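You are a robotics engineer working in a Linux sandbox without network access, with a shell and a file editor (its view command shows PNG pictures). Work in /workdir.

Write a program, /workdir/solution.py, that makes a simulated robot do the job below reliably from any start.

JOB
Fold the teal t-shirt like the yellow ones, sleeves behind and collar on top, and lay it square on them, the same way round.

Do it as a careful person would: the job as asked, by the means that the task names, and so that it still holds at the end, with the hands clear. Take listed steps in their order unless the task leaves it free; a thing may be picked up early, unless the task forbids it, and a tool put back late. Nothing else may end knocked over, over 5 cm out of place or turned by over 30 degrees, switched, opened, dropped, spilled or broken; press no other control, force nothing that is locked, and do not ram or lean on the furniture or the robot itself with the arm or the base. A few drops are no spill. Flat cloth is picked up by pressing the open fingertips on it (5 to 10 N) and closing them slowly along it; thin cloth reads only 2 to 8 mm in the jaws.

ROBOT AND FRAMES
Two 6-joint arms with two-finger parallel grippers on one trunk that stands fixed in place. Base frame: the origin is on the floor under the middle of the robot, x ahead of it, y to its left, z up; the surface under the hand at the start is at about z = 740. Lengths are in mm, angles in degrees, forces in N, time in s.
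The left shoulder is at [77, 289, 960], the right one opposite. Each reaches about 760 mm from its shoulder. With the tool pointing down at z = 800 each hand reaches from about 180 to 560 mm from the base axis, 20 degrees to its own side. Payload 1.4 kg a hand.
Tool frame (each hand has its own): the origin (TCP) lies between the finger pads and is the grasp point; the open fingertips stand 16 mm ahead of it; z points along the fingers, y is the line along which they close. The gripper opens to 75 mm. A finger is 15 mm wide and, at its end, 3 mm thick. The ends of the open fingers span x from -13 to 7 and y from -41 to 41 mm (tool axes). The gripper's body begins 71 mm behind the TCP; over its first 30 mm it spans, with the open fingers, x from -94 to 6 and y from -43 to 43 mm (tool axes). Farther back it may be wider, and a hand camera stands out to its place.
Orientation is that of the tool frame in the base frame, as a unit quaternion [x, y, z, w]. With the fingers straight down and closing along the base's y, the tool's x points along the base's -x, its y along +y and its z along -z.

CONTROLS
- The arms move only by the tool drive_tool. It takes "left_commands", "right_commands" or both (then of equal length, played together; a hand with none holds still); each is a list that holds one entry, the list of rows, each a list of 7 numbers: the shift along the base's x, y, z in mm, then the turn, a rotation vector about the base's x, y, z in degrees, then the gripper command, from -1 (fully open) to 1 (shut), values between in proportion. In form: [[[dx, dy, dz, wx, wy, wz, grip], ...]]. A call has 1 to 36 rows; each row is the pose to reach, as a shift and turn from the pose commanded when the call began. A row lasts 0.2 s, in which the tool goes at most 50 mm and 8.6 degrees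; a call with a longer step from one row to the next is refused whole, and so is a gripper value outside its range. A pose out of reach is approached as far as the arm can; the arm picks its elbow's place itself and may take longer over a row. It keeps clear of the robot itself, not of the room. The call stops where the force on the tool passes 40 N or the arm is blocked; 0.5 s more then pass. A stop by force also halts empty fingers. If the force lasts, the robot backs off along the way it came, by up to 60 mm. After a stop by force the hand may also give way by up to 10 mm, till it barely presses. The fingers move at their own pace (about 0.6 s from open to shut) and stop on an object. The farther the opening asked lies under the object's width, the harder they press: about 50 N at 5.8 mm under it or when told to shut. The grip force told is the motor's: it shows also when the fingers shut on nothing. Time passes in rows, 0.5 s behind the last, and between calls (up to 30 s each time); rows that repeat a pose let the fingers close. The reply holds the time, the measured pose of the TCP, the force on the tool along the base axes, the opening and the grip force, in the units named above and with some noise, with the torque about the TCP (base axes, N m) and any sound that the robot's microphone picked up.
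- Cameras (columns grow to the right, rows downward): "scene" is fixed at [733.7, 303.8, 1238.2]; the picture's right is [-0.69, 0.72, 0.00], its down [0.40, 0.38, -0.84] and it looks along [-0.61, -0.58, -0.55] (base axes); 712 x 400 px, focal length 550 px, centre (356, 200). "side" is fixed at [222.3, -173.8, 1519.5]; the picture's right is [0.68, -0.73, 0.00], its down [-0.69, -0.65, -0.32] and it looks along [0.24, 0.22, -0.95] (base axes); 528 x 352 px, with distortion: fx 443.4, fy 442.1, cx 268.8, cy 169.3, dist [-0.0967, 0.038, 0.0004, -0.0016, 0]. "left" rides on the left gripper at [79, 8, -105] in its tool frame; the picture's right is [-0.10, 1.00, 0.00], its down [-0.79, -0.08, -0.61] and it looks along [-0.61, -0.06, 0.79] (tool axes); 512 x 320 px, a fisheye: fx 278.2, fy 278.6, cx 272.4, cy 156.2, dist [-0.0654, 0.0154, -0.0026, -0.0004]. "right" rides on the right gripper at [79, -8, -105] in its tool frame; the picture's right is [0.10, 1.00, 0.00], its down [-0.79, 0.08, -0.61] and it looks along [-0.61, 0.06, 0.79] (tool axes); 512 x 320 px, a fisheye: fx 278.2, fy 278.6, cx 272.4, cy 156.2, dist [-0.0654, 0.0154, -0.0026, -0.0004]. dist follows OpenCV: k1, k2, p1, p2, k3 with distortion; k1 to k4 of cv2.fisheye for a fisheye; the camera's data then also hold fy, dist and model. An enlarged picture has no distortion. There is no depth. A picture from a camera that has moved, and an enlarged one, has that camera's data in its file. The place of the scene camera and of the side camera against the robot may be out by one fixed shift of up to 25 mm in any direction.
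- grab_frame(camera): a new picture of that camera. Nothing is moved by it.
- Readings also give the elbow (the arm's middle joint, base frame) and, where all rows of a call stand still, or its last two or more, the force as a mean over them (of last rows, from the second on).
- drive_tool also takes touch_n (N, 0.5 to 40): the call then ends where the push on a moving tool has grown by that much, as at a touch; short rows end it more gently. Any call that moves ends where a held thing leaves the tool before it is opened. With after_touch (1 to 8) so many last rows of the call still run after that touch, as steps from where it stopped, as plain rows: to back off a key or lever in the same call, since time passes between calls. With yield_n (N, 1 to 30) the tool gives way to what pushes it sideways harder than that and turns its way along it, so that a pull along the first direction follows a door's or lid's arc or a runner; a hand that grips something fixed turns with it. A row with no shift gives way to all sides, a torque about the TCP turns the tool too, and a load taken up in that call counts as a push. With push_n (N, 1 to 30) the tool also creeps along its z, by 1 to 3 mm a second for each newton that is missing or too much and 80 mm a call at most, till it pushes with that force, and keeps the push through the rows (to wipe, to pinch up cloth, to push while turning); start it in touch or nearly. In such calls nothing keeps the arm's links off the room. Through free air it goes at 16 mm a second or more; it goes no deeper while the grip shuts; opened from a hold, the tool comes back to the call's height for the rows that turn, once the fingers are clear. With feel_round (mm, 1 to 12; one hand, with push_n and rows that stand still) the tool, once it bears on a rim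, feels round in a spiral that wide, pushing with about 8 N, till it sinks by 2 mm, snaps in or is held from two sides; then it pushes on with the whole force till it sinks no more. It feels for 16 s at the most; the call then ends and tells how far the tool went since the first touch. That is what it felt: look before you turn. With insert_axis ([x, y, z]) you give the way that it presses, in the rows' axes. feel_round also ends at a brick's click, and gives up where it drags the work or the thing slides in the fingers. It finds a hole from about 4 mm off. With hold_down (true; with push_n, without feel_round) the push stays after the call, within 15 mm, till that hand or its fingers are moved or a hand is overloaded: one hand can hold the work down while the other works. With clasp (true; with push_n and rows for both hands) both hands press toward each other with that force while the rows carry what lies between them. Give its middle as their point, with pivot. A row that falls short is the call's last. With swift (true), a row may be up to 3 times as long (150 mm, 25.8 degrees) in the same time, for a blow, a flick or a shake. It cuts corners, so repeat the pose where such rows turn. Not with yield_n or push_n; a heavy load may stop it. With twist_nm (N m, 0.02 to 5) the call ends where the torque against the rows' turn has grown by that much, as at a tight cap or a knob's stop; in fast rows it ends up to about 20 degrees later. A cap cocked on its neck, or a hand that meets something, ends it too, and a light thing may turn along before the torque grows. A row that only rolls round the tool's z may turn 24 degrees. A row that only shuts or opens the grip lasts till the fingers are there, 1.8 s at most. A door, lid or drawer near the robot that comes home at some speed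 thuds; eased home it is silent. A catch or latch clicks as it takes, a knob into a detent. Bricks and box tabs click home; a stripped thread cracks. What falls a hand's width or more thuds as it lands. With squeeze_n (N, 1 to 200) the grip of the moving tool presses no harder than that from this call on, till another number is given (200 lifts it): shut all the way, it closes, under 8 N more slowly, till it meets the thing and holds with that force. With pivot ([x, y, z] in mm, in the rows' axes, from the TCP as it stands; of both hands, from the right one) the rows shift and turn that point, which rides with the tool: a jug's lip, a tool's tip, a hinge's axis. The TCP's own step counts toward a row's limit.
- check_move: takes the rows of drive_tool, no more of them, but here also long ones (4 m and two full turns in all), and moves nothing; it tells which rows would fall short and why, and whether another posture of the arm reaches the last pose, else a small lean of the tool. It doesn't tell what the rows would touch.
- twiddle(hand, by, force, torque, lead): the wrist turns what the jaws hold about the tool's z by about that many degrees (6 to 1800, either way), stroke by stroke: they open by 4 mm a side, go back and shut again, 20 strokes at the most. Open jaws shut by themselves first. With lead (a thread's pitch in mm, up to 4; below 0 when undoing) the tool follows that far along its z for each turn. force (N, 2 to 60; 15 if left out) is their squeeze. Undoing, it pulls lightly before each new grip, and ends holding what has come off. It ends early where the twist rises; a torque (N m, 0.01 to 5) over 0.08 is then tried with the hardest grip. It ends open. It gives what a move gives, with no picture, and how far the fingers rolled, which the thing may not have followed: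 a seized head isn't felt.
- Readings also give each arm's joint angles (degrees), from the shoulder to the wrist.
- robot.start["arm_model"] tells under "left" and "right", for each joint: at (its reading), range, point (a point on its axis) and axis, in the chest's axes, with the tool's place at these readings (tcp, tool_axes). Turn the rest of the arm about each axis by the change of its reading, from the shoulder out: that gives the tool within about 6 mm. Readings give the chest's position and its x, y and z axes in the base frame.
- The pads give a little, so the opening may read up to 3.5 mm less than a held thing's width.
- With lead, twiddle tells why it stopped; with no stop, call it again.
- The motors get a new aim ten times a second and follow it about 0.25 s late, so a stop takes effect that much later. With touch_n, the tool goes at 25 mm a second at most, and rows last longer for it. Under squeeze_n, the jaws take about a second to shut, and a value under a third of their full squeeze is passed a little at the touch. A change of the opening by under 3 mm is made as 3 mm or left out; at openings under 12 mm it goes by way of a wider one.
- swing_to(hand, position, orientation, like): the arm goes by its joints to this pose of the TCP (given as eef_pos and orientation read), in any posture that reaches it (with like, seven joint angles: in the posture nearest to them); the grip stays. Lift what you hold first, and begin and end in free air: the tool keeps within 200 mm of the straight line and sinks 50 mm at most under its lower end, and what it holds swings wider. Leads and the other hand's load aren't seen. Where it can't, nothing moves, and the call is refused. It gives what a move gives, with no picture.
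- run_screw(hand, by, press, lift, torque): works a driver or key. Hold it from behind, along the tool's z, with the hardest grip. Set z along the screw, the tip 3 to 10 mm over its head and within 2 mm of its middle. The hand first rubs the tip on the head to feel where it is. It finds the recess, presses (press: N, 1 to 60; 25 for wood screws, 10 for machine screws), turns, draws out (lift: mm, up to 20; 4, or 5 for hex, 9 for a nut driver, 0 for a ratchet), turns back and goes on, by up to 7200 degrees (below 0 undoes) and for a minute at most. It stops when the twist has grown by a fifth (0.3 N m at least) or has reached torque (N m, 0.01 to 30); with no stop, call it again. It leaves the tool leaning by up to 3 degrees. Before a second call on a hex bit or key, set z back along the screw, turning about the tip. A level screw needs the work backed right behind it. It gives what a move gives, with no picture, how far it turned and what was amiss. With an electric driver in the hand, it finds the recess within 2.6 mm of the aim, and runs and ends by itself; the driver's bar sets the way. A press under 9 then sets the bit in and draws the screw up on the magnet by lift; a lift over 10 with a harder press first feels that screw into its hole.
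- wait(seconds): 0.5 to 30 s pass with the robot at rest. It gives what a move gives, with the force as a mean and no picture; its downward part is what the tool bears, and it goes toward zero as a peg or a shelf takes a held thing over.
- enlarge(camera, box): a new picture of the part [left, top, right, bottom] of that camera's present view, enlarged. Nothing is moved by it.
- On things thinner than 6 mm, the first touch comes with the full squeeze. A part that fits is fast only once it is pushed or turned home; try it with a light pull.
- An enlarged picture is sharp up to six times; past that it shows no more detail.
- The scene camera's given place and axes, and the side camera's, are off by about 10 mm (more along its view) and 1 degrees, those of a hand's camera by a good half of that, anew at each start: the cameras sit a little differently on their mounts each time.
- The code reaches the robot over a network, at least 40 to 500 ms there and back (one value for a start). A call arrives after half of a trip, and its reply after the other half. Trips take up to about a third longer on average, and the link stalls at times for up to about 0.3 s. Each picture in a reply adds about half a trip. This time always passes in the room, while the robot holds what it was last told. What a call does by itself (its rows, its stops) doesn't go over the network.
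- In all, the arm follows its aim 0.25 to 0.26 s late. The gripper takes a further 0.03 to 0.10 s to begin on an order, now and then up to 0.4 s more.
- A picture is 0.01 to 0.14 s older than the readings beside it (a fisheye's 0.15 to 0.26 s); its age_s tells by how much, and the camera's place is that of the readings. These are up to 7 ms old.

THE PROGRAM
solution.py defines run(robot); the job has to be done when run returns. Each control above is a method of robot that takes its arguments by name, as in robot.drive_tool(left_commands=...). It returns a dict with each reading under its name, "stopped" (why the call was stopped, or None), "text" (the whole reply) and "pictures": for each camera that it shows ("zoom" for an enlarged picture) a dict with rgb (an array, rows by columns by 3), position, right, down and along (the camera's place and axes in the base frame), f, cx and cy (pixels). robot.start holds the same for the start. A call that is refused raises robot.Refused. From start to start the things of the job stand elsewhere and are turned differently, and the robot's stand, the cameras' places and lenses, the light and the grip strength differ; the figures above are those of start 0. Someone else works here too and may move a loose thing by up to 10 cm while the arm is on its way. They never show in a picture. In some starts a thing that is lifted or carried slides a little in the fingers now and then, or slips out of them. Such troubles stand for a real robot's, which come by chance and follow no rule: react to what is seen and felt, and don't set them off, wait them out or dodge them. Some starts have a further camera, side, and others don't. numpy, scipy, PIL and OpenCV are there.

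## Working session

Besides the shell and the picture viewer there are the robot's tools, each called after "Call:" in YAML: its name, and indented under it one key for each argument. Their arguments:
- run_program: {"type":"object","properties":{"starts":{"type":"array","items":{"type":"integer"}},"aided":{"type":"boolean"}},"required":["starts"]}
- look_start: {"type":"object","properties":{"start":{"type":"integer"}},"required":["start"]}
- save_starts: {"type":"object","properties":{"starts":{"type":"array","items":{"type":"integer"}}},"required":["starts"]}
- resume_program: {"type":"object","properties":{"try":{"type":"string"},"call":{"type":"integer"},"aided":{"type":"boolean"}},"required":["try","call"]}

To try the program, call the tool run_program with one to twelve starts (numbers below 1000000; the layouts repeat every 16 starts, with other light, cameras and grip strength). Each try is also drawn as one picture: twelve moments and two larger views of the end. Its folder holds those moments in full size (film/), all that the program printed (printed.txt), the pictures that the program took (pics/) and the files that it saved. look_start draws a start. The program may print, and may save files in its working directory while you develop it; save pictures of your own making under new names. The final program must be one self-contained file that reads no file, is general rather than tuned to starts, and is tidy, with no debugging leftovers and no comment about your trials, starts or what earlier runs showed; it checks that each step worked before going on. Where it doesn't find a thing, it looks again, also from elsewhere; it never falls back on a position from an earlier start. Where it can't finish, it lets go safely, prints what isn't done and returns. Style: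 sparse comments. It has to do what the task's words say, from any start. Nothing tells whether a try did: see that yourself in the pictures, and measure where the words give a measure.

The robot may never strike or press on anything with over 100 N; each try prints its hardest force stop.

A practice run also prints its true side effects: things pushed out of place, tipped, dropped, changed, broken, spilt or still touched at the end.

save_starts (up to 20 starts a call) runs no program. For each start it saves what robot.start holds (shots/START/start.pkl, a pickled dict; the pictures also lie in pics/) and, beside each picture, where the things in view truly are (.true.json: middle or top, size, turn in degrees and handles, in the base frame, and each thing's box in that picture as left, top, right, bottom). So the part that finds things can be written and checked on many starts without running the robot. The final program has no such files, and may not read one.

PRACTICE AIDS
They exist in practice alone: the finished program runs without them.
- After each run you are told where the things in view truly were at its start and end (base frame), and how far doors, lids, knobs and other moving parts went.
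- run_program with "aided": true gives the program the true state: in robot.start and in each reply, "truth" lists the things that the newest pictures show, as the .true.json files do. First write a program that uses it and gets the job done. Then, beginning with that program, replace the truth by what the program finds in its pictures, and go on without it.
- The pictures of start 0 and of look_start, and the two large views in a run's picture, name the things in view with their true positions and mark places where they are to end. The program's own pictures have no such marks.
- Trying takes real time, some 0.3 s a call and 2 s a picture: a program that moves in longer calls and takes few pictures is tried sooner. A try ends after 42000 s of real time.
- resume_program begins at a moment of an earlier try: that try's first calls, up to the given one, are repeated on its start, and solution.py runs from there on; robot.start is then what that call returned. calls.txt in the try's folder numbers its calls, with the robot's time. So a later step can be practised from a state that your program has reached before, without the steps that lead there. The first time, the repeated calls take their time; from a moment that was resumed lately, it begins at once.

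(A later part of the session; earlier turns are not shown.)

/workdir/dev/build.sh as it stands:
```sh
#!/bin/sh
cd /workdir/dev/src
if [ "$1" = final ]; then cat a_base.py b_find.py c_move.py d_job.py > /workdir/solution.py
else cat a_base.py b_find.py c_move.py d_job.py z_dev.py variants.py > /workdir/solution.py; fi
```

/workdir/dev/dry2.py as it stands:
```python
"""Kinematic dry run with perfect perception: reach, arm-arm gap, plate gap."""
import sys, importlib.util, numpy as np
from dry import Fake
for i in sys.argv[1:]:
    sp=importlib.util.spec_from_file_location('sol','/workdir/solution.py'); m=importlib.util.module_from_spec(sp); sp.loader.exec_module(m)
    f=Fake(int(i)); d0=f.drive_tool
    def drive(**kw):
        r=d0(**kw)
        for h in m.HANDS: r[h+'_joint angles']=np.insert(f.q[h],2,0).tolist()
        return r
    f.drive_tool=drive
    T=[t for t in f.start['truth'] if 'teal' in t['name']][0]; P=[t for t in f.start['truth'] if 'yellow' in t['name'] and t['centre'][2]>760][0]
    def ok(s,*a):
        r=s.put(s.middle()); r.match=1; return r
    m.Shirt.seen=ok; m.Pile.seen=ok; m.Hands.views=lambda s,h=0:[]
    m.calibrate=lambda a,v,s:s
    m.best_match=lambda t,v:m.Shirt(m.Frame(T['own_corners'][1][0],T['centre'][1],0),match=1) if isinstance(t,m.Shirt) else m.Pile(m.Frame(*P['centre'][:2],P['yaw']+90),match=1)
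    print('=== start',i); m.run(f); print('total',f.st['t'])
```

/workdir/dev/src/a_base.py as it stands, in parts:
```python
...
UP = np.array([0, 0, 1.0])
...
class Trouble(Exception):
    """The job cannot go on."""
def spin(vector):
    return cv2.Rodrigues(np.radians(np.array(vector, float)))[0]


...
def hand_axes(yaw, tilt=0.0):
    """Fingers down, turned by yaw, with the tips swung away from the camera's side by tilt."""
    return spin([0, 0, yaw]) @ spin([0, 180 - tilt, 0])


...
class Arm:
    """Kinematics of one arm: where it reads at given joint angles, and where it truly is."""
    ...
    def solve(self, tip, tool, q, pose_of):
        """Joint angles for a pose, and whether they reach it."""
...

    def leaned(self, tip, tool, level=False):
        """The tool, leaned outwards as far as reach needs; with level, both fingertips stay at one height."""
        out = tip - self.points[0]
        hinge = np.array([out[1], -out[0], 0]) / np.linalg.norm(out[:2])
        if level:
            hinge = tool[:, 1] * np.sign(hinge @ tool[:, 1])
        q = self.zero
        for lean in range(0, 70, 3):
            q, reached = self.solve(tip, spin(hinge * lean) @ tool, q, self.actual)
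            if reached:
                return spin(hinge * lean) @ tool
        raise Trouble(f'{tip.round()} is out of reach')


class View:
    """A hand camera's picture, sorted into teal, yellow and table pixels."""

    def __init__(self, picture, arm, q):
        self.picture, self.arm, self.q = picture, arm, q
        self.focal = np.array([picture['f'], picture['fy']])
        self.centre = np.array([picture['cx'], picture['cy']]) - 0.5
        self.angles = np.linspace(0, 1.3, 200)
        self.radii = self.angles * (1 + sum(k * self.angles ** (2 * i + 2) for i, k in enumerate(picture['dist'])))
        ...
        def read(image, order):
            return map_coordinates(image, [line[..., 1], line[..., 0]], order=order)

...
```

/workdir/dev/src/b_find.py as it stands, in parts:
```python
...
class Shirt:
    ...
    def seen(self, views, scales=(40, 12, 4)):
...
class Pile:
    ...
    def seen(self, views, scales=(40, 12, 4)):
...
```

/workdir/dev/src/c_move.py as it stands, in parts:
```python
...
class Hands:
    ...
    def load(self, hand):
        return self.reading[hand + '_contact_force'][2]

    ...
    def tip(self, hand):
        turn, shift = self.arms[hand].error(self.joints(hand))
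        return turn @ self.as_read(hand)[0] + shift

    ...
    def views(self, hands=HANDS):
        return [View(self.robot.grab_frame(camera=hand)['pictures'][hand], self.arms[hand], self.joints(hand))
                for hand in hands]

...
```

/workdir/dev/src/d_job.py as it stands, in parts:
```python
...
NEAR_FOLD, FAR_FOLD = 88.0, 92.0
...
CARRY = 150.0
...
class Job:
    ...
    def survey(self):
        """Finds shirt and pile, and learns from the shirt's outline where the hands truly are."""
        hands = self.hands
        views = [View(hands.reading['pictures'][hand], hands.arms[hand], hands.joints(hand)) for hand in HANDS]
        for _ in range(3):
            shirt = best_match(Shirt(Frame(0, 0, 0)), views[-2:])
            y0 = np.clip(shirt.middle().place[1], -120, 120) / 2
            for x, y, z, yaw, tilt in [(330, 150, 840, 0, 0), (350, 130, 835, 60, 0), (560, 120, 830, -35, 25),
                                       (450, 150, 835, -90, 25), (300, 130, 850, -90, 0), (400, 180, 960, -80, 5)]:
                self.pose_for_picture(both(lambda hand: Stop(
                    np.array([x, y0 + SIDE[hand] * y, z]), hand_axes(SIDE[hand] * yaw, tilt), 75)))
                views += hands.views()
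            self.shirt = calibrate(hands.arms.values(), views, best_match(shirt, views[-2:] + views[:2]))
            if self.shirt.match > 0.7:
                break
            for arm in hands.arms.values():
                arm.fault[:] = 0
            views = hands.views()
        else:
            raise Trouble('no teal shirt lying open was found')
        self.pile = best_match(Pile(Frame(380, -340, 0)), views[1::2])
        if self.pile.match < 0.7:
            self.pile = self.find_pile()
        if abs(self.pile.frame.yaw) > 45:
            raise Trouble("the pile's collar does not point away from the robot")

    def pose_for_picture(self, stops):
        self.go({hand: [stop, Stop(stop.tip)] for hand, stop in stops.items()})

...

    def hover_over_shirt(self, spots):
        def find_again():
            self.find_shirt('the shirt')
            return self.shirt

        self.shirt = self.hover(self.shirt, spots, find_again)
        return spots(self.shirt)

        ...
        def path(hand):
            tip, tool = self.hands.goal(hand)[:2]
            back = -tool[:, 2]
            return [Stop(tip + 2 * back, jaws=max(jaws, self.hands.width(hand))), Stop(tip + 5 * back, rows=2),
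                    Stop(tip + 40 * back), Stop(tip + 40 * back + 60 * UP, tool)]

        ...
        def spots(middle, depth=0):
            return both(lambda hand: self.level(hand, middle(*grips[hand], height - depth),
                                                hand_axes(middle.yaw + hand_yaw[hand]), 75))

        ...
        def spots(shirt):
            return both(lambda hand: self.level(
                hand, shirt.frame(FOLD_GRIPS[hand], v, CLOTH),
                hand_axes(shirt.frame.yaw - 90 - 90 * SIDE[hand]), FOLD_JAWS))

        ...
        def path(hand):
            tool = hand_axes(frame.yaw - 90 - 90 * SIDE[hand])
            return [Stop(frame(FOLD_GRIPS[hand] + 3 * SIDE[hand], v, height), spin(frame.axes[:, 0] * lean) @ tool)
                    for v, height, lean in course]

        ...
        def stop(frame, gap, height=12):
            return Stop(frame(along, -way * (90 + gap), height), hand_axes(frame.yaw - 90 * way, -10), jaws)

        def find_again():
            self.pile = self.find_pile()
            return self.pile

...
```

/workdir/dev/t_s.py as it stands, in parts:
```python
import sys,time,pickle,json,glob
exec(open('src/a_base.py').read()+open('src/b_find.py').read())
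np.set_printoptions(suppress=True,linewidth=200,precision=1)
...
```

```bash
cd /workdir/dev; cat dry.py; ./build.sh; OMP_NUM_THREADS=1 python3 dry2.py 2 2>&1 | tail -30
```

```text
import sys, pickle, json, glob, numpy as np, importlib.util
from scipy.spatial.transform import Rotation as Rot
sys.path.insert(0,'/workdir/dev')
import lib1
def seg(a,b,r):
    n=max(2,int(np.linalg.norm(b-a)/15)); return np.c_[np.linspace(a,b,n),np.full(n,r)]
def body(arm,q):
    p,R,P,A=arm.fk(q); T=lambda *v:p+R@np.array(v,float)
    return {'upper':seg(P[1],P[2],45),'fore':seg(P[2],P[3],38),'wrist':np.vstack([seg(P[3],P[4],38),seg(P[4],P[5],35),seg(P[5],T(-44,0,-90),33)]),
     'grip':np.vstack([seg(T(x,-30,-86),T(x,30,-86),17) for x in(-80,-44,-8)]+[seg(T(-3,0,-70),T(-3,0,0),12)]),'cam':seg(T(-20,0,-125),T(88,0,-115),16)}
class Fake:
    class Refused(Exception): pass
    def __init__(s,i):
        s.start=pickle.load(open(f'/workdir/shots/{i}/start.pkl','rb')); th={}
        for f in sorted(glob.glob(f'/workdir/shots/{i}/pics/*.true.json')):
            for t in json.load(open(f))['things']: th[(t['name'],tuple(t['centre']))]=t
        s.start['truth']=list(th.values()); s.st=dict(s.start)
        s.arm={h:lib1.Arm(s.start['arm_model'][h],np.array([0,0,960.])) for h in lib1.HS}
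        for a in s.arm.values(): a.rng=a.rng+[-3,3]; a.rng[2,0]=5
        s.q={h:s.arm[h].at.copy() for h in lib1.HS}
        s.c={h:(np.array(s.st[h+'_eef_pos']),Rot.from_quat(s.st[h+'_orientation'])) for h in lib1.HS}
    def drive_tool(s,left_commands=None,right_commands=None,**kw):
        cm={h:np.array(c[0]) for h,c in(('left',left_commands),('right',right_commands)) if c}
        n=len(next(iter(cm.values()))); assert n<=36; worst=(1e9,); err=0; low=1e9; plate=1e9
        for c in cm.values():
            d=np.diff(np.vstack([np.zeros(7),c]),axis=0); assert np.linalg.norm(d[:,:3],axis=1).max()<=(150 if kw.get('swift') else 50)
        for i in range(n):
            for h,c in cm.items():
                s.q[h],e=s.arm[h].ik(s.c[h][0]+c[i,:3],Rot.from_rotvec(c[i,3:6],degrees=True)*s.c[h][1],s.q[h]); err=max(err,e)
            B={h:body(s.arm[h],s.q[h]) for h in lib1.HS}
            for a,u in B['left'].items():
                for b,v in B['right'].items():
                    d=(np.linalg.norm(u[:,None,:3]-v[None,:,:3],axis=2)-u[:,None,3]-v[None,:,3]).min(); worst=min(worst,(round(d),a,b,i))
            for h in B:
                u=np.vstack([B[h]['cam'],B[h]['wrist']]); low=min(low,(u[:,2]-u[:,3]).min()-740)
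                plate=min(plate,(np.maximum(u[:,0]-150,u[:,2]-850)-u[:,3]).min())
        for h,c in cm.items():
            p=s.c[h][0]+c[-1,:3]; R=Rot.from_rotvec(c[-1,3:6],degrees=True)*s.c[h][1]
            s.st[h+'_eef_pos']=p.tolist(); s.st[h+'_orientation']=R.as_quat().tolist(); s.st[h+'_gripper_width']=max(4,37.5*(1-c[-1,6]))
            s.c[h]=(p-[0,0,10*('push_n' in kw)],R)
        s.st['t']=round(s.st['t']+0.2*n+0.8,1)
        if err>3 or worst[0]<15 or plate<15 or low<10: print(f'DRY t={s.st["t"]} rows={n} ikerr={err:.0f} gap={worst} low={low:.0f} plate={plate:.0f} qL={s.q["left"].round()} qR={s.q["right"].round()}')
        return dict(s.st)
    def grab_frame(s,camera): s.st['t']+=0.4; return dict(s.st)
    def wait(s,seconds): s.st['t']+=seconds; return dict(s.st)
if __name__=='__main__':
    sp=importlib.util.spec_from_file_location('sol','/workdir/solution.py'); m=importlib.util.module_from_spec(sp); sp.loader.exec_module(m)
    m.Bot.log=lambda s,tag:print('     ',tag,end=' ^\n') if 0 else None
    for i in sys.argv[1:]: print('== start',i); f=Fake(int(i)); m.run(f); print('   total',round(f.st['t']))
=== start 2
layout 2 {}
[1] survey<run rows=6 t=2.0 real=0 | l [327, 194, 832] e=[-3, 2, -8] F=[-1, 0, 0] w=75.0 | r [327, -109, 832] e=[-3, -1, -8] F=[0, 0, 0] w=75.0  
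[2] survey<run rows=10 t=4.8 real=0 | l [352, 174, 838] e=[2, 1, 3] F=[-1, 0, 0] w=75.0 | r [351, -86, 839] e=[1, 2, 4] F=[0, 0, 0] w=75.0  
[3] survey<run rows=15 t=8.6 real=0 | l [562, 163, 827] e=[2, 0, -3] F=[-1, 0, 0] w=75.0 | r [561, -78, 826] e=[1, 0, -4] F=[0, 0, 0] w=75.0  
[4] survey<run rows=9 t=11.2 real=0 | l [446, 193, 840] e=[-4, 0, 5] F=[-1, 0, 0] w=75.0 | r [446, -109, 840] e=[-4, -1, 5] F=[0, 0, 0] w=75.0  
[5] survey<run rows=5 t=13.0 real=0 | l [296, 176, 853] e=[-4, 4, 3] F=[-1, 0, 0] w=75.0 | r [297, -91, 854] e=[-3, -4, 4] F=[0, 0, 0] w=75.0  
[6] survey<run rows=6 t=15.0 real=0 | l [402, 221, 959] e=[2, -1, -1] F=[-1, 0, 0] w=75.0 | r [402, -136, 958] e=[2, 1, -2] F=[0, 0, 0] w=75.0  
   SURVEY shirt hem=[293.  85.] yaw=0.0 mid=[522.  85.] 0.0 edges=[[300, 300, 300], [300, 300, 300]] match=1.00 pile [ 411. -293.] 6.0 lower=[0. 0. 0.] match=1.00 [[0.0, 0.0, 0.0, 0.0, 0.0, 0.0, 0.0, 0.0, 0.0, 0.0, 0.0, 0.0, 0.0, 0.0, 0.0], [0.0, 0.0, 0.0, 0.0, 0.0, 0.0, 0.0, 0.0, 0.0, 0.0, 0.0, 0.0, 0.0, 0.0, 0.0]]
      TRUTH {"centre":[524,85,742],"top_z":748,"own_corners":[[292,252,742],[293,-81,742],[639,-167,743],[639,338,743]],"lies_open":1,"neck":[727,85,742]} pile (411.0, -293.0, 6.0) (423.0, -285.0, 3.0)
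[7] hover<hover_over_shirt rows=17 t=19.2 real=0 | l [631, 202, 825] e=[-1, 2, -4] F=[-1, 0, 0] w=75.0 | r [399, -31, 818] e=[-3, -1, -11] F=[0, 0, 0] w=75.0  
      hover shirt hem=[293.  85.] yaw=0.0 mid=[522.  85.] 0.0 edges=[[300, 300, 300], [300, 300, 300]] match=1.00
[8] press<slide rows=7 t=21.4 real=0 | l [628, 202, 724] e=[-4, 2, -13] F=[-1, 0, 0] w=75.0 | r [397, -32, 727] e=[-5, -2, -10] F=[0, 0, 0] w=75.0  
[9] slide<bring_shirt rows=28 t=27.8 real=1 | l [369, 224, 832] e=[8, -2, 10] F=[-1, 0, 0] w=75.0 | r [600, 3, 834] e=[2, 0, 12] F=[0, 0, 0] w=75.0  
[10] find<find_shirt rows=21 t=32.8 real=1 | l [447, 309, 972] e=[2, 4, 12] F=[-1, 0, 0] w=75.0 | r [442, -67, 967] e=[-3, -2, 7] F=[0, 0, 0] w=75.0  
   FOUND the open shirt shirt hem=[ 480. -109.] yaw=90.0 mid=[480. 120.] 90.0 edges=[[300, 300, 300], [300, 300, 300]] match=1.00
      TRUTH {"centre":[524,85,742],"top_z":748,"own_corners":[[292,252,742],[293,-81,742],[639,-167,743],[639,338,743]],"lies_open":1,"neck":[727,85,742]} pile (411.0, -293.0, 6.0) (423.0, -285.0, 3.0)
[11] hover<hover_over_shirt rows=5 t=34.6 real=1 | l [392, 294, 829] e=[0, 1, 0] F=[-1, 0, 0] w=48.0 | r [387, -78, 819] e=[-5, 1, -10] F=[0, 0, 0] w=48.0  
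      hover shirt hem=[ 480. -109.] yaw=90.0 mid=[480. 120.] 90.0 edges=[[300, 300, 300], [300, 300, 300]] match=1.00
[12] press<pinch rows=6 t=36.6 real=1 | l [387, 295, 732] e=[-5, 2, -7] F=[-1, 0, 0] w=48.0 | r [386, -79, 729] e=[-6, 0, -10] F=[0, 0, 0] w=48.0  
[13] pinch<fold_near_side rows=6 t=38.6 real=1 | l [387, 295, 731] e=[-5, 2, -7] F=[-1, 0, 0] w=4 | r [386, -79, 728] e=[-6, 0, -10] F=[0, 0, 0] w=4  
Not done: [295. 296. 752.] is out of reach
[14] let_go<run rows=9 t=41.2 real=1 | l [308, 295, 872] e=[6, -1, 10] F=[-1, 0, 0] w=75.0 | r [305, -76, 873] e=[3, 6, 11] F=[0, 0, 0] w=75.0  
total 41.2
```

```bash
cd /workdir/dev; python3 - <<'E'
import re
p='src/a_base.py'; s=open(p).read()
old=s[s.index('    def leaned(self'):s.index('class View:')]
new='''    def leaned(self, tip, tool, level=False):
        """The tool, leaned out or in as far as reach needs; with level, both fingertips stay at one height."""
        out = tip - self.points[0]
        hinge = np.array([out[1], -out[0], 0]) / np.linalg.norm(out[:2])
        if level:
            hinge = tool[:, 1] * np.sign(hinge @ tool[:, 1])
        q = self.zero
        for lean in [*range(0, 70, 3), *range(-3, -30, -3)]:
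            q, reached = self.solve(tip, spin(hinge * lean) @ tool, q, self.actual)
            if reached:
                return spin(hinge * lean) @ tool
        raise Trouble(f'{tip.round()} is out of reach')


'''
s=s.replace(old,new); open(p,'w').write(s)
E
./build.sh; cat > t_r.py <<'E'
import sys,pickle,numpy as np
sys.path.insert(0,'/workdir'); import solution as m
st=pickle.load(open('/workdir/shots/2/start.pkl','rb'))
a=m.Arm(st['arm_model']['left'],np.array(st['chest position']))
print(a.low,a.high,a.zero)
for y in (200,250,296,320):
  for lean in (0,-10,-20,-30):
    tool=m.spin(np.array([0,1,0])*lean)@m.hand_axes(-90)
    q,ok=a.solve(np.array([295,y,752.]),tool,a.zero,a.actual); print(y,lean,ok,q.round(),tool[:,2].round(2))
E
python3 t_r.py
```

```text
[-145.  -85.   20.  -85.    5. -115.] [170. 115. 172.  85. 175. 115.] [11.86  7.7  88.11 84.2  89.37 11.21]
200 0 True [ 32.  22. 134.  24.  90. -58.] [ 0. -0. -1.]
200 -10 True [ 35.  17. 143.  12.  96. -55.] [ 0.17 -0.   -0.98]
200 -20 True [ 40.  15. 151.  -2. 103. -52.] [ 0.34 -0.   -0.94]
200 -30 True [ 45.  16. 159. -17. 111. -49.] [ 0.5  -0.   -0.87]
250 0 True [ 22.  19. 139.  22.  90. -68.] [ 0. -0. -1.]
250 -10 True [ 25.  13. 149.   9.  94. -65.] [ 0.17 -0.   -0.98]
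250 -20 True [ 29.  10. 159.  -7. 100. -63.] [ 0.34 -0.   -0.94]
250 -30 True [ 33.  12. 167. -25. 106. -60.] [ 0.5  -0.   -0.87]
296 0 True [ 12.  17. 143.  21.  90. -78.] [ 0. -0. -1.]
296 -10 True [ 13.  10. 153.   7.  93. -77.] [ 0.17 -0.   -0.98]
296 -20 True [ 16.   7. 163. -10.  96. -75.] [ 0.34 -0.   -0.94]
296 -30 False [ 19.  10. 172. -32.  99. -74.] [ 0.5  -0.   -0.87]
320 0 True [  6.  16. 143.  21.  90. -84.] [ 0. -0. -1.]
320 -10 True [  7.  10. 154.   6.  91. -83.] [ 0.17 -0.   -0.98]
320 -20 True [  8.   6. 164. -11.  93. -82.] [ 0.34 -0.   -0.94]
320 -30 False [ 10.   9. 172. -34.  95. -82.] [ 0.5  -0.   -0.87]
```

```bash
cd /workdir/dev; python3 - <<'E'
p='src/d_job.py'; s=open(p).read()
old=s[s.index('        for _ in range(3):\n            stops = spots(thing)'):s.index('    def hover_over_shirt')]
new='''        for looks_left in (2, 1, 0):
            stops = spots(thing)
            self.pose_for_picture({hand: stop._replace(tip=stop.tip + 85 * UP) for hand, stop in stops.items()})
            again = thing.seen(self.hands.views(stops), (12, 4))
            shift = max(np.linalg.norm(stop.tip - stops[hand].tip) for hand, stop in spots(again).items())
            if not looks_left or again.match > 0.6 and shift < 12:
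                return thing
            thing = find_again()

'''
s=s.replace(old,new); open(p,'w').write(s)
E
./build.sh; OMP_NUM_THREADS=1 python3 dry2.py 2 5 7 10 2>&1 | grep -E "DRY|Not done|total|===|Error|Trace"
```

```text
=== start 2
total 149.0
=== start 5
total 164.2
=== start 7
DRY t=130.2 rows=19 ikerr=0 gap=(37, 'grip', 'grip', 0) low=116 plate=12 qL=[ 61.  17. 132.   1.  86. -46.] qR=[ 49. -15. 164.   0.  94. -33.]
DRY t=132.2 rows=6 ikerr=0 gap=(43, 'grip', 'grip', 0) low=125 plate=15 qL=[ 60.  -1. 124.  24.  86. -47.] qR=[ 50. -39. 149.  37.  96. -32.]
total 162.4
=== start 10
total 162.4
```

```bash
cd /workdir/dev; cat > src/variants.py <<'E'
VARIANTS={k:dict(CARRY=[150.,130.,115.,100.][k%4],NEAR_FOLD=[88.,84.,80.,84.][k//4],FAR_FOLD=[92.,88.,84.,88.][k//4]) for k in range(16)}
E
./build.sh
```

```text
(no output)
```

Call:
run_program:
  starts: [0,1,2,3,4,5,6,7,8,9,10,11]
  aided: true

```text
start 0: the program ran to its end; ended at 62 s after 41 calls; force stops 0; side effects: none; picture: runs/010_start0/film.png
truly, at the start (base frame, mm): teal t-shirt middle [474.0, -65.0, 742.0], its own corners (two of the hem, then the upper outer ends) [[243.0, 102.0, 742.0], [243.0, -231.0, 742.0], [589.0, -317.0, 743.0], [589.0, 187.0, 743.0]], the middle of its top edge [677.0, -65.0, 742.0], 100% lying open; folded yellow t-shirt middle [394.0, -444.0, 771.0], turned -85.0 degrees; folded yellow t-shirt middle [407.0, -436.0, 750.0], turned -88.0 degrees; wooden tray middle [403.0, 375.0, 752.0], turned -90.0 degrees
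truly, at the end (base frame, mm): teal t-shirt middle [482.0, -20.0, 743.0], its own corners (two of the hem, then the upper outer ends) [[264.0, -185.0, 742.0], [586.0, -270.0, 742.0], [745.0, -17.0, 742.0], [277.0, 164.0, 742.0]], the middle of its top edge [545.0, 159.0, 742.0], 99% lying open; folded yellow t-shirt middle [394.0, -444.0, 771.0], turned -85.0 degrees; wooden tray middle [403.0, 375.0, 752.0], turned -90.0 degrees; folded yellow t-shirt middle [407.0, -436.0, 750.0], turned -88.0 degrees

start 1: the program ran to its end; ended at 107 s after 56 calls; force stops 0; side effects: none; picture: runs/010_start1/film.png
truly, at the start (base frame, mm): teal t-shirt middle [474.0, -15.0, 742.0], its own corners (two of the hem, then the upper outer ends) [[243.0, 152.0, 742.0], [243.0, -181.0, 742.0], [589.0, -267.0, 743.0], [589.0, 237.0, 743.0]], the middle of its top edge [677.0, -15.0, 742.0], 100% lying open; folded yellow t-shirt middle [423.0, -389.0, 771.0], turned -90.0 degrees; folded yellow t-shirt middle [433.0, -386.0, 750.0], turned -93.0 degrees; wooden tray middle [403.0, 425.0, 752.0], turned -90.0 degrees
truly, at the end (base frame, mm): teal t-shirt middle [462.0, 128.0, 747.0], its own corners (two of the hem, then the upper outer ends) [[240.0, 172.0, 742.0], [240.0, 109.0, 742.0], [572.0, 180.0, 745.0], [565.0, 79.0, 741.0]], the middle of its top edge [656.0, 115.0, 742.0], 51% lying open; wooden tray middle [403.0, 425.0, 752.0], turned -90.0 degrees

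start 2: the program ran to its end; ended at 93 s after 54 calls; force stops 0; side effects: baking shirt is still touched; picture: runs/010_start2/film.png
truly, at the start (base frame, mm): teal t-shirt middle [524.0, 85.0, 742.0], its own corners (two of the hem, then the upper outer ends) [[292.0, 252.0, 742.0], [293.0, -81.0, 742.0], [639.0, -167.0, 743.0], [639.0, 338.0, 743.0]], the middle of its top edge [727.0, 85.0, 742.0], 100% lying open; folded yellow t-shirt middle [411.0, -293.0, 771.0], turned -84.0 degrees; folded yellow t-shirt middle [423.0, -285.0, 750.0], turned -87.0 degrees; wooden tray middle [453.0, 525.0, 752.0], turned -90.0 degrees
truly, at the end (base frame, mm): teal t-shirt middle [486.0, 138.0, 747.0], its own corners (two of the hem, then the upper outer ends) [[257.0, 151.0, 742.0], [264.0, 97.0, 741.0], [601.0, 187.0, 744.0], [590.0, 115.0, 741.0]], the middle of its top edge [678.0, 159.0, 742.0], 50% lying open; wooden tray middle [453.0, 525.0, 752.0], turned -90.0 degrees; folded yellow t-shirt middle [423.0, -285.0, 750.0], turned -87.0 degrees; folded yellow t-shirt middle [411.0, -293.0, 771.0], turned -84.0 degrees

start 3: the program ran to its end; ended at 89 s after 54 calls; force stops 0; side effects: none; picture: runs/010_start3/film.png
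truly, at the start (base frame, mm): teal t-shirt middle [474.0, -15.0, 742.0], its own corners (two of the hem, then the upper outer ends) [[243.0, 152.0, 742.0], [243.0, -181.0, 742.0], [589.0, -267.0, 743.0], [589.0, 237.0, 743.0]], the middle of its top edge [677.0, -15.0, 742.0], 100% lying open; folded yellow t-shirt middle [341.0, -395.0, 771.0], turned -86.0 degrees; folded yellow t-shirt middle [353.0, -388.0, 750.0], turned -88.0 degrees; wooden tray middle [403.0, 425.0, 752.0], turned -90.0 degrees
truly, at the end (base frame, mm): teal t-shirt middle [463.0, 131.0, 747.0], its own corners (two of the hem, then the upper outer ends) [[236.0, 156.0, 742.0], [247.0, 108.0, 742.0], [573.0, 186.0, 745.0], [555.0, 90.0, 746.0]], the middle of its top edge [657.0, 132.0, 742.0], 49% lying open; wooden tray middle [403.0, 425.0, 752.0], turned -90.0 degrees

start 4: the program ran to its end; ended at 111 s after 56 calls; force stops 0; side effects: none; picture: runs/010_start4/film.png
truly, at the start (base frame, mm): teal t-shirt middle [424.0, -15.0, 742.0], its own corners (two of the hem, then the upper outer ends) [[192.0, 152.0, 742.0], [193.0, -181.0, 742.0], [539.0, -267.0, 743.0], [539.0, 238.0, 743.0]], the middle of its top edge [627.0, -15.0, 742.0], 100% lying open; folded yellow t-shirt middle [332.0, -368.0, 771.0], turned -85.0 degrees; folded yellow t-shirt middle [344.0, -361.0, 750.0], turned -87.0 degrees; wooden tray middle [353.0, 425.0, 752.0], turned -90.0 degrees
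truly, at the end (base frame, mm): teal t-shirt middle [458.0, 127.0, 749.0], its own corners (two of the hem, then the upper outer ends) [[237.0, 149.0, 742.0], [247.0, 114.0, 742.0], [562.0, 125.0, 756.0], [531.0, 144.0, 753.0]], the middle of its top edge [646.0, 128.0, 742.0], 45% lying open; wooden tray middle [353.0, 425.0, 752.0], turned -90.0 degrees

start 5: the program ran to its end; ended at 121 s after 74 calls; force stops 0; side effects: none; picture: runs/010_start5/film.png
truly, at the start (base frame, mm): teal t-shirt middle [524.0, 85.0, 742.0], its own corners (two of the hem, then the upper outer ends) [[293.0, 252.0, 742.0], [293.0, -81.0, 742.0], [639.0, -167.0, 743.0], [639.0, 337.0, 743.0]], the middle of its top edge [727.0, 85.0, 742.0], 100% lying open; wooden tray middle [453.0, 525.0, 752.0], turned -90.0 degrees; folded yellow t-shirt middle [523.0, -301.0, 771.0], turned -88.0 degrees; folded yellow t-shirt middle [533.0, -297.0, 750.0], turned -91.0 degrees
truly, at the end (base frame, mm): teal t-shirt middle [490.0, 145.0, 747.0], its own corners (two of the hem, then the upper outer ends) [[262.0, 146.0, 742.0], [269.0, 125.0, 741.0], [606.0, 198.0, 745.0], [596.0, 96.0, 741.0]], the middle of its top edge [685.0, 145.0, 742.0], 47% lying open; wooden tray middle [453.0, 525.0, 752.0], turned -90.0 degrees

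start 6: the program ran to its end; ended at 90 s after 56 calls; force stops 0; side effects: none; picture: runs/010_start6/film.png
truly, at the start (base frame, mm): teal t-shirt middle [474.0, -15.0, 742.0], its own corners (two of the hem, then the upper outer ends) [[243.0, 152.0, 742.0], [243.0, -181.0, 742.0], [589.0, -267.0, 743.0], [589.0, 237.0, 743.0]], the middle of its top edge [677.0, -15.0, 742.0], 100% lying open; folded yellow t-shirt middle [352.0, -383.0, 771.0], turned -95.0 degrees; folded yellow t-shirt middle [362.0, -385.0, 750.0], turned -97.0 degrees; wooden tray middle [403.0, 425.0, 752.0], turned -90.0 degrees
truly, at the end (base frame, mm): teal t-shirt middle [465.0, 144.0, 748.0], its own corners (two of the hem, then the upper outer ends) [[245.0, 151.0, 742.0], [248.0, 103.0, 742.0], [572.0, 162.0, 754.0], [546.0, 192.0, 763.0]], the middle of its top edge [657.0, 140.0, 742.0], 47% lying open; wooden tray middle [403.0, 425.0, 752.0], turned -90.0 degrees

start 7: the program ran to its end; ended at 118 s after 66 calls; force stops 0; side effects: none; picture: runs/010_start7/film.png
truly, at the start (base frame, mm): teal t-shirt middle [424.0, 85.0, 742.0], its own corners (two of the hem, then the upper outer ends) [[193.0, 252.0, 742.0], [193.0, -81.0, 742.0], [539.0, -167.0, 743.0], [539.0, 337.0, 743.0]], the middle of its top edge [627.0, 85.0, 742.0], 100% lying open; folded yellow t-shirt middle [306.0, -248.0, 771.0], turned -93.0 degrees; folded yellow t-shirt middle [316.0, -248.0, 750.0], turned -95.0 degrees; wooden tray middle [353.0, 525.0, 752.0], turned -90.0 degrees
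truly, at the end (base frame, mm): teal t-shirt middle [473.0, 136.0, 748.0], its own corners (two of the hem, then the upper outer ends) [[249.0, 140.0, 742.0], [252.0, 122.0, 742.0], [586.0, 149.0, 756.0], [567.0, 170.0, 752.0]], the middle of its top edge [662.0, 140.0, 742.0], 47% lying open; folded yellow t-shirt middle [316.0, -248.0, 750.0], turned -95.0 degrees; folded yellow t-shirt middle [306.0, -248.0, 771.0], turned -93.0 degrees; wooden tray middle [353.0, 525.0, 752.0], turned -90.0 degrees

start 8: the program ran to its end; ended at 224 s after 122 calls; force stops 0; side effects: none; picture: runs/010_start8/film.png
truly, at the start (base frame, mm): teal t-shirt middle [524.0, 35.0, 742.0], its own corners (two of the hem, then the upper outer ends) [[292.0, 202.0, 742.0], [293.0, -131.0, 742.0], [639.0, -217.0, 743.0], [639.0, 288.0, 743.0]], the middle of its top edge [727.0, 35.0, 742.0], 100% lying open; folded yellow t-shirt middle [423.0, -310.0, 771.0], turned -93.0 degrees; folded yellow t-shirt middle [433.0, -310.0, 750.0], turned -95.0 degrees
truly, at the end (base frame, mm): teal t-shirt middle [401.0, -304.0, 794.0], its own corners (two of the hem, then the upper outer ends) [[498.0, -295.0, 786.0], [464.0, -355.0, 791.0], [485.0, -307.0, 785.0], [443.0, -280.0, 806.0]], the middle of its top edge [513.0, -340.0, 779.0], 29% lying open; folded yellow t-shirt middle [402.0, -297.0, 771.0], turned -104.0 degrees; folded yellow t-shirt middle [411.0, -302.0, 750.0], turned -106.0 degrees; wooden tray middle [453.0, 475.0, 752.0], turned -90.0 degrees

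start 9: the program ran to its end; ended at 46 s after 27 calls; force stops 0; side effects: none; picture: runs/010_start9/film.png
truly, at the start (base frame, mm): teal t-shirt middle [474.0, -65.0, 742.0], its own corners (two of the hem, then the upper outer ends) [[243.0, 102.0, 742.0], [243.0, -231.0, 742.0], [589.0, -317.0, 743.0], [589.0, 187.0, 743.0]], the middle of its top edge [677.0, -65.0, 742.0], 100% lying open; folded yellow t-shirt middle [359.0, -445.0, 771.0], turned -91.0 degrees; folded yellow t-shirt middle [369.0, -443.0, 750.0], turned -93.0 degrees; wooden tray middle [403.0, 375.0, 752.0], turned -90.0 degrees
truly, at the end (base frame, mm): teal t-shirt middle [474.0, -65.0, 742.0], its own corners (two of the hem, then the upper outer ends) [[243.0, 102.0, 742.0], [243.0, -231.0, 742.0], [589.0, -317.0, 743.0], [589.0, 187.0, 743.0]], the middle of its top edge [677.0, -65.0, 742.0], 100% lying open; folded yellow t-shirt middle [359.0, -445.0, 771.0], turned -91.0 degrees; wooden tray middle [403.0, 375.0, 752.0], turned -90.0 degrees; folded yellow t-shirt middle [369.0, -443.0, 750.0], turned -93.0 degrees

start 10: the program ran to its end; ended at 48 s after 26 calls; force stops 1, the hardest at 40 N; side effects: none; picture: runs/010_start10/film.png
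truly, at the start (base frame, mm): teal t-shirt middle [424.0, 85.0, 742.0], its own corners (two of the hem, then the upper outer ends) [[193.0, 252.0, 742.0], [193.0, -81.0, 742.0], [539.0, -167.0, 743.0], [539.0, 337.0, 743.0]], the middle of its top edge [627.0, 85.0, 742.0], 100% lying open; folded yellow t-shirt middle [322.0, -283.0, 771.0], turned -90.0 degrees; folded yellow t-shirt middle [332.0, -280.0, 750.0], turned -92.0 degrees; wooden tray middle [353.0, 525.0, 752.0], turned -90.0 degrees
truly, at the end (base frame, mm): teal t-shirt middle [434.0, 98.0, 742.0], its own corners (two of the hem, then the upper outer ends) [[227.0, -91.0, 742.0], [554.0, -151.0, 742.0], [702.0, 145.0, 742.0], [216.0, 266.0, 741.0]], the middle of its top edge [479.0, 293.0, 742.0], 100% lying open; folded yellow t-shirt middle [332.0, -280.0, 750.0], turned -92.0 degrees; folded yellow t-shirt middle [322.0, -283.0, 771.0], turned -90.0 degrees; wooden tray middle [353.0, 525.0, 752.0], turned -90.0 degrees

start 11: the program ran to its end; ended at 31 s after 23 calls; force stops 0; side effects: none; picture: runs/010_start11/film.png
truly, at the start (base frame, mm): teal t-shirt middle [474.0, -65.0, 742.0], its own corners (two of the hem, then the upper outer ends) [[243.0, 102.0, 742.0], [243.0, -231.0, 742.0], [589.0, -317.0, 743.0], [589.0, 187.0, 743.0]], the middle of its top edge [677.0, -65.0, 742.0], 100% lying open; folded yellow t-shirt middle [359.0, -427.0, 771.0], turned -95.0 degrees; folded yellow t-shirt middle [369.0, -429.0, 750.0], turned -97.0 degrees; wooden tray middle [403.0, 375.0, 752.0], turned -90.0 degrees
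truly, at the end (base frame, mm): teal t-shirt middle [474.0, -65.0, 742.0], its own corners (two of the hem, then the upper outer ends) [[243.0, 102.0, 742.0], [243.0, -231.0, 742.0], [589.0, -317.0, 743.0], [589.0, 187.0, 743.0]], the middle of its top edge [677.0, -65.0, 742.0], 100% lying open; folded yellow t-shirt middle [359.0, -427.0, 771.0], turned -95.0 degrees; folded yellow t-shirt middle [369.0, -429.0, 750.0], turned -97.0 degrees; wooden tray middle [403.0, 375.0, 752.0], turned -90.0 degrees
```

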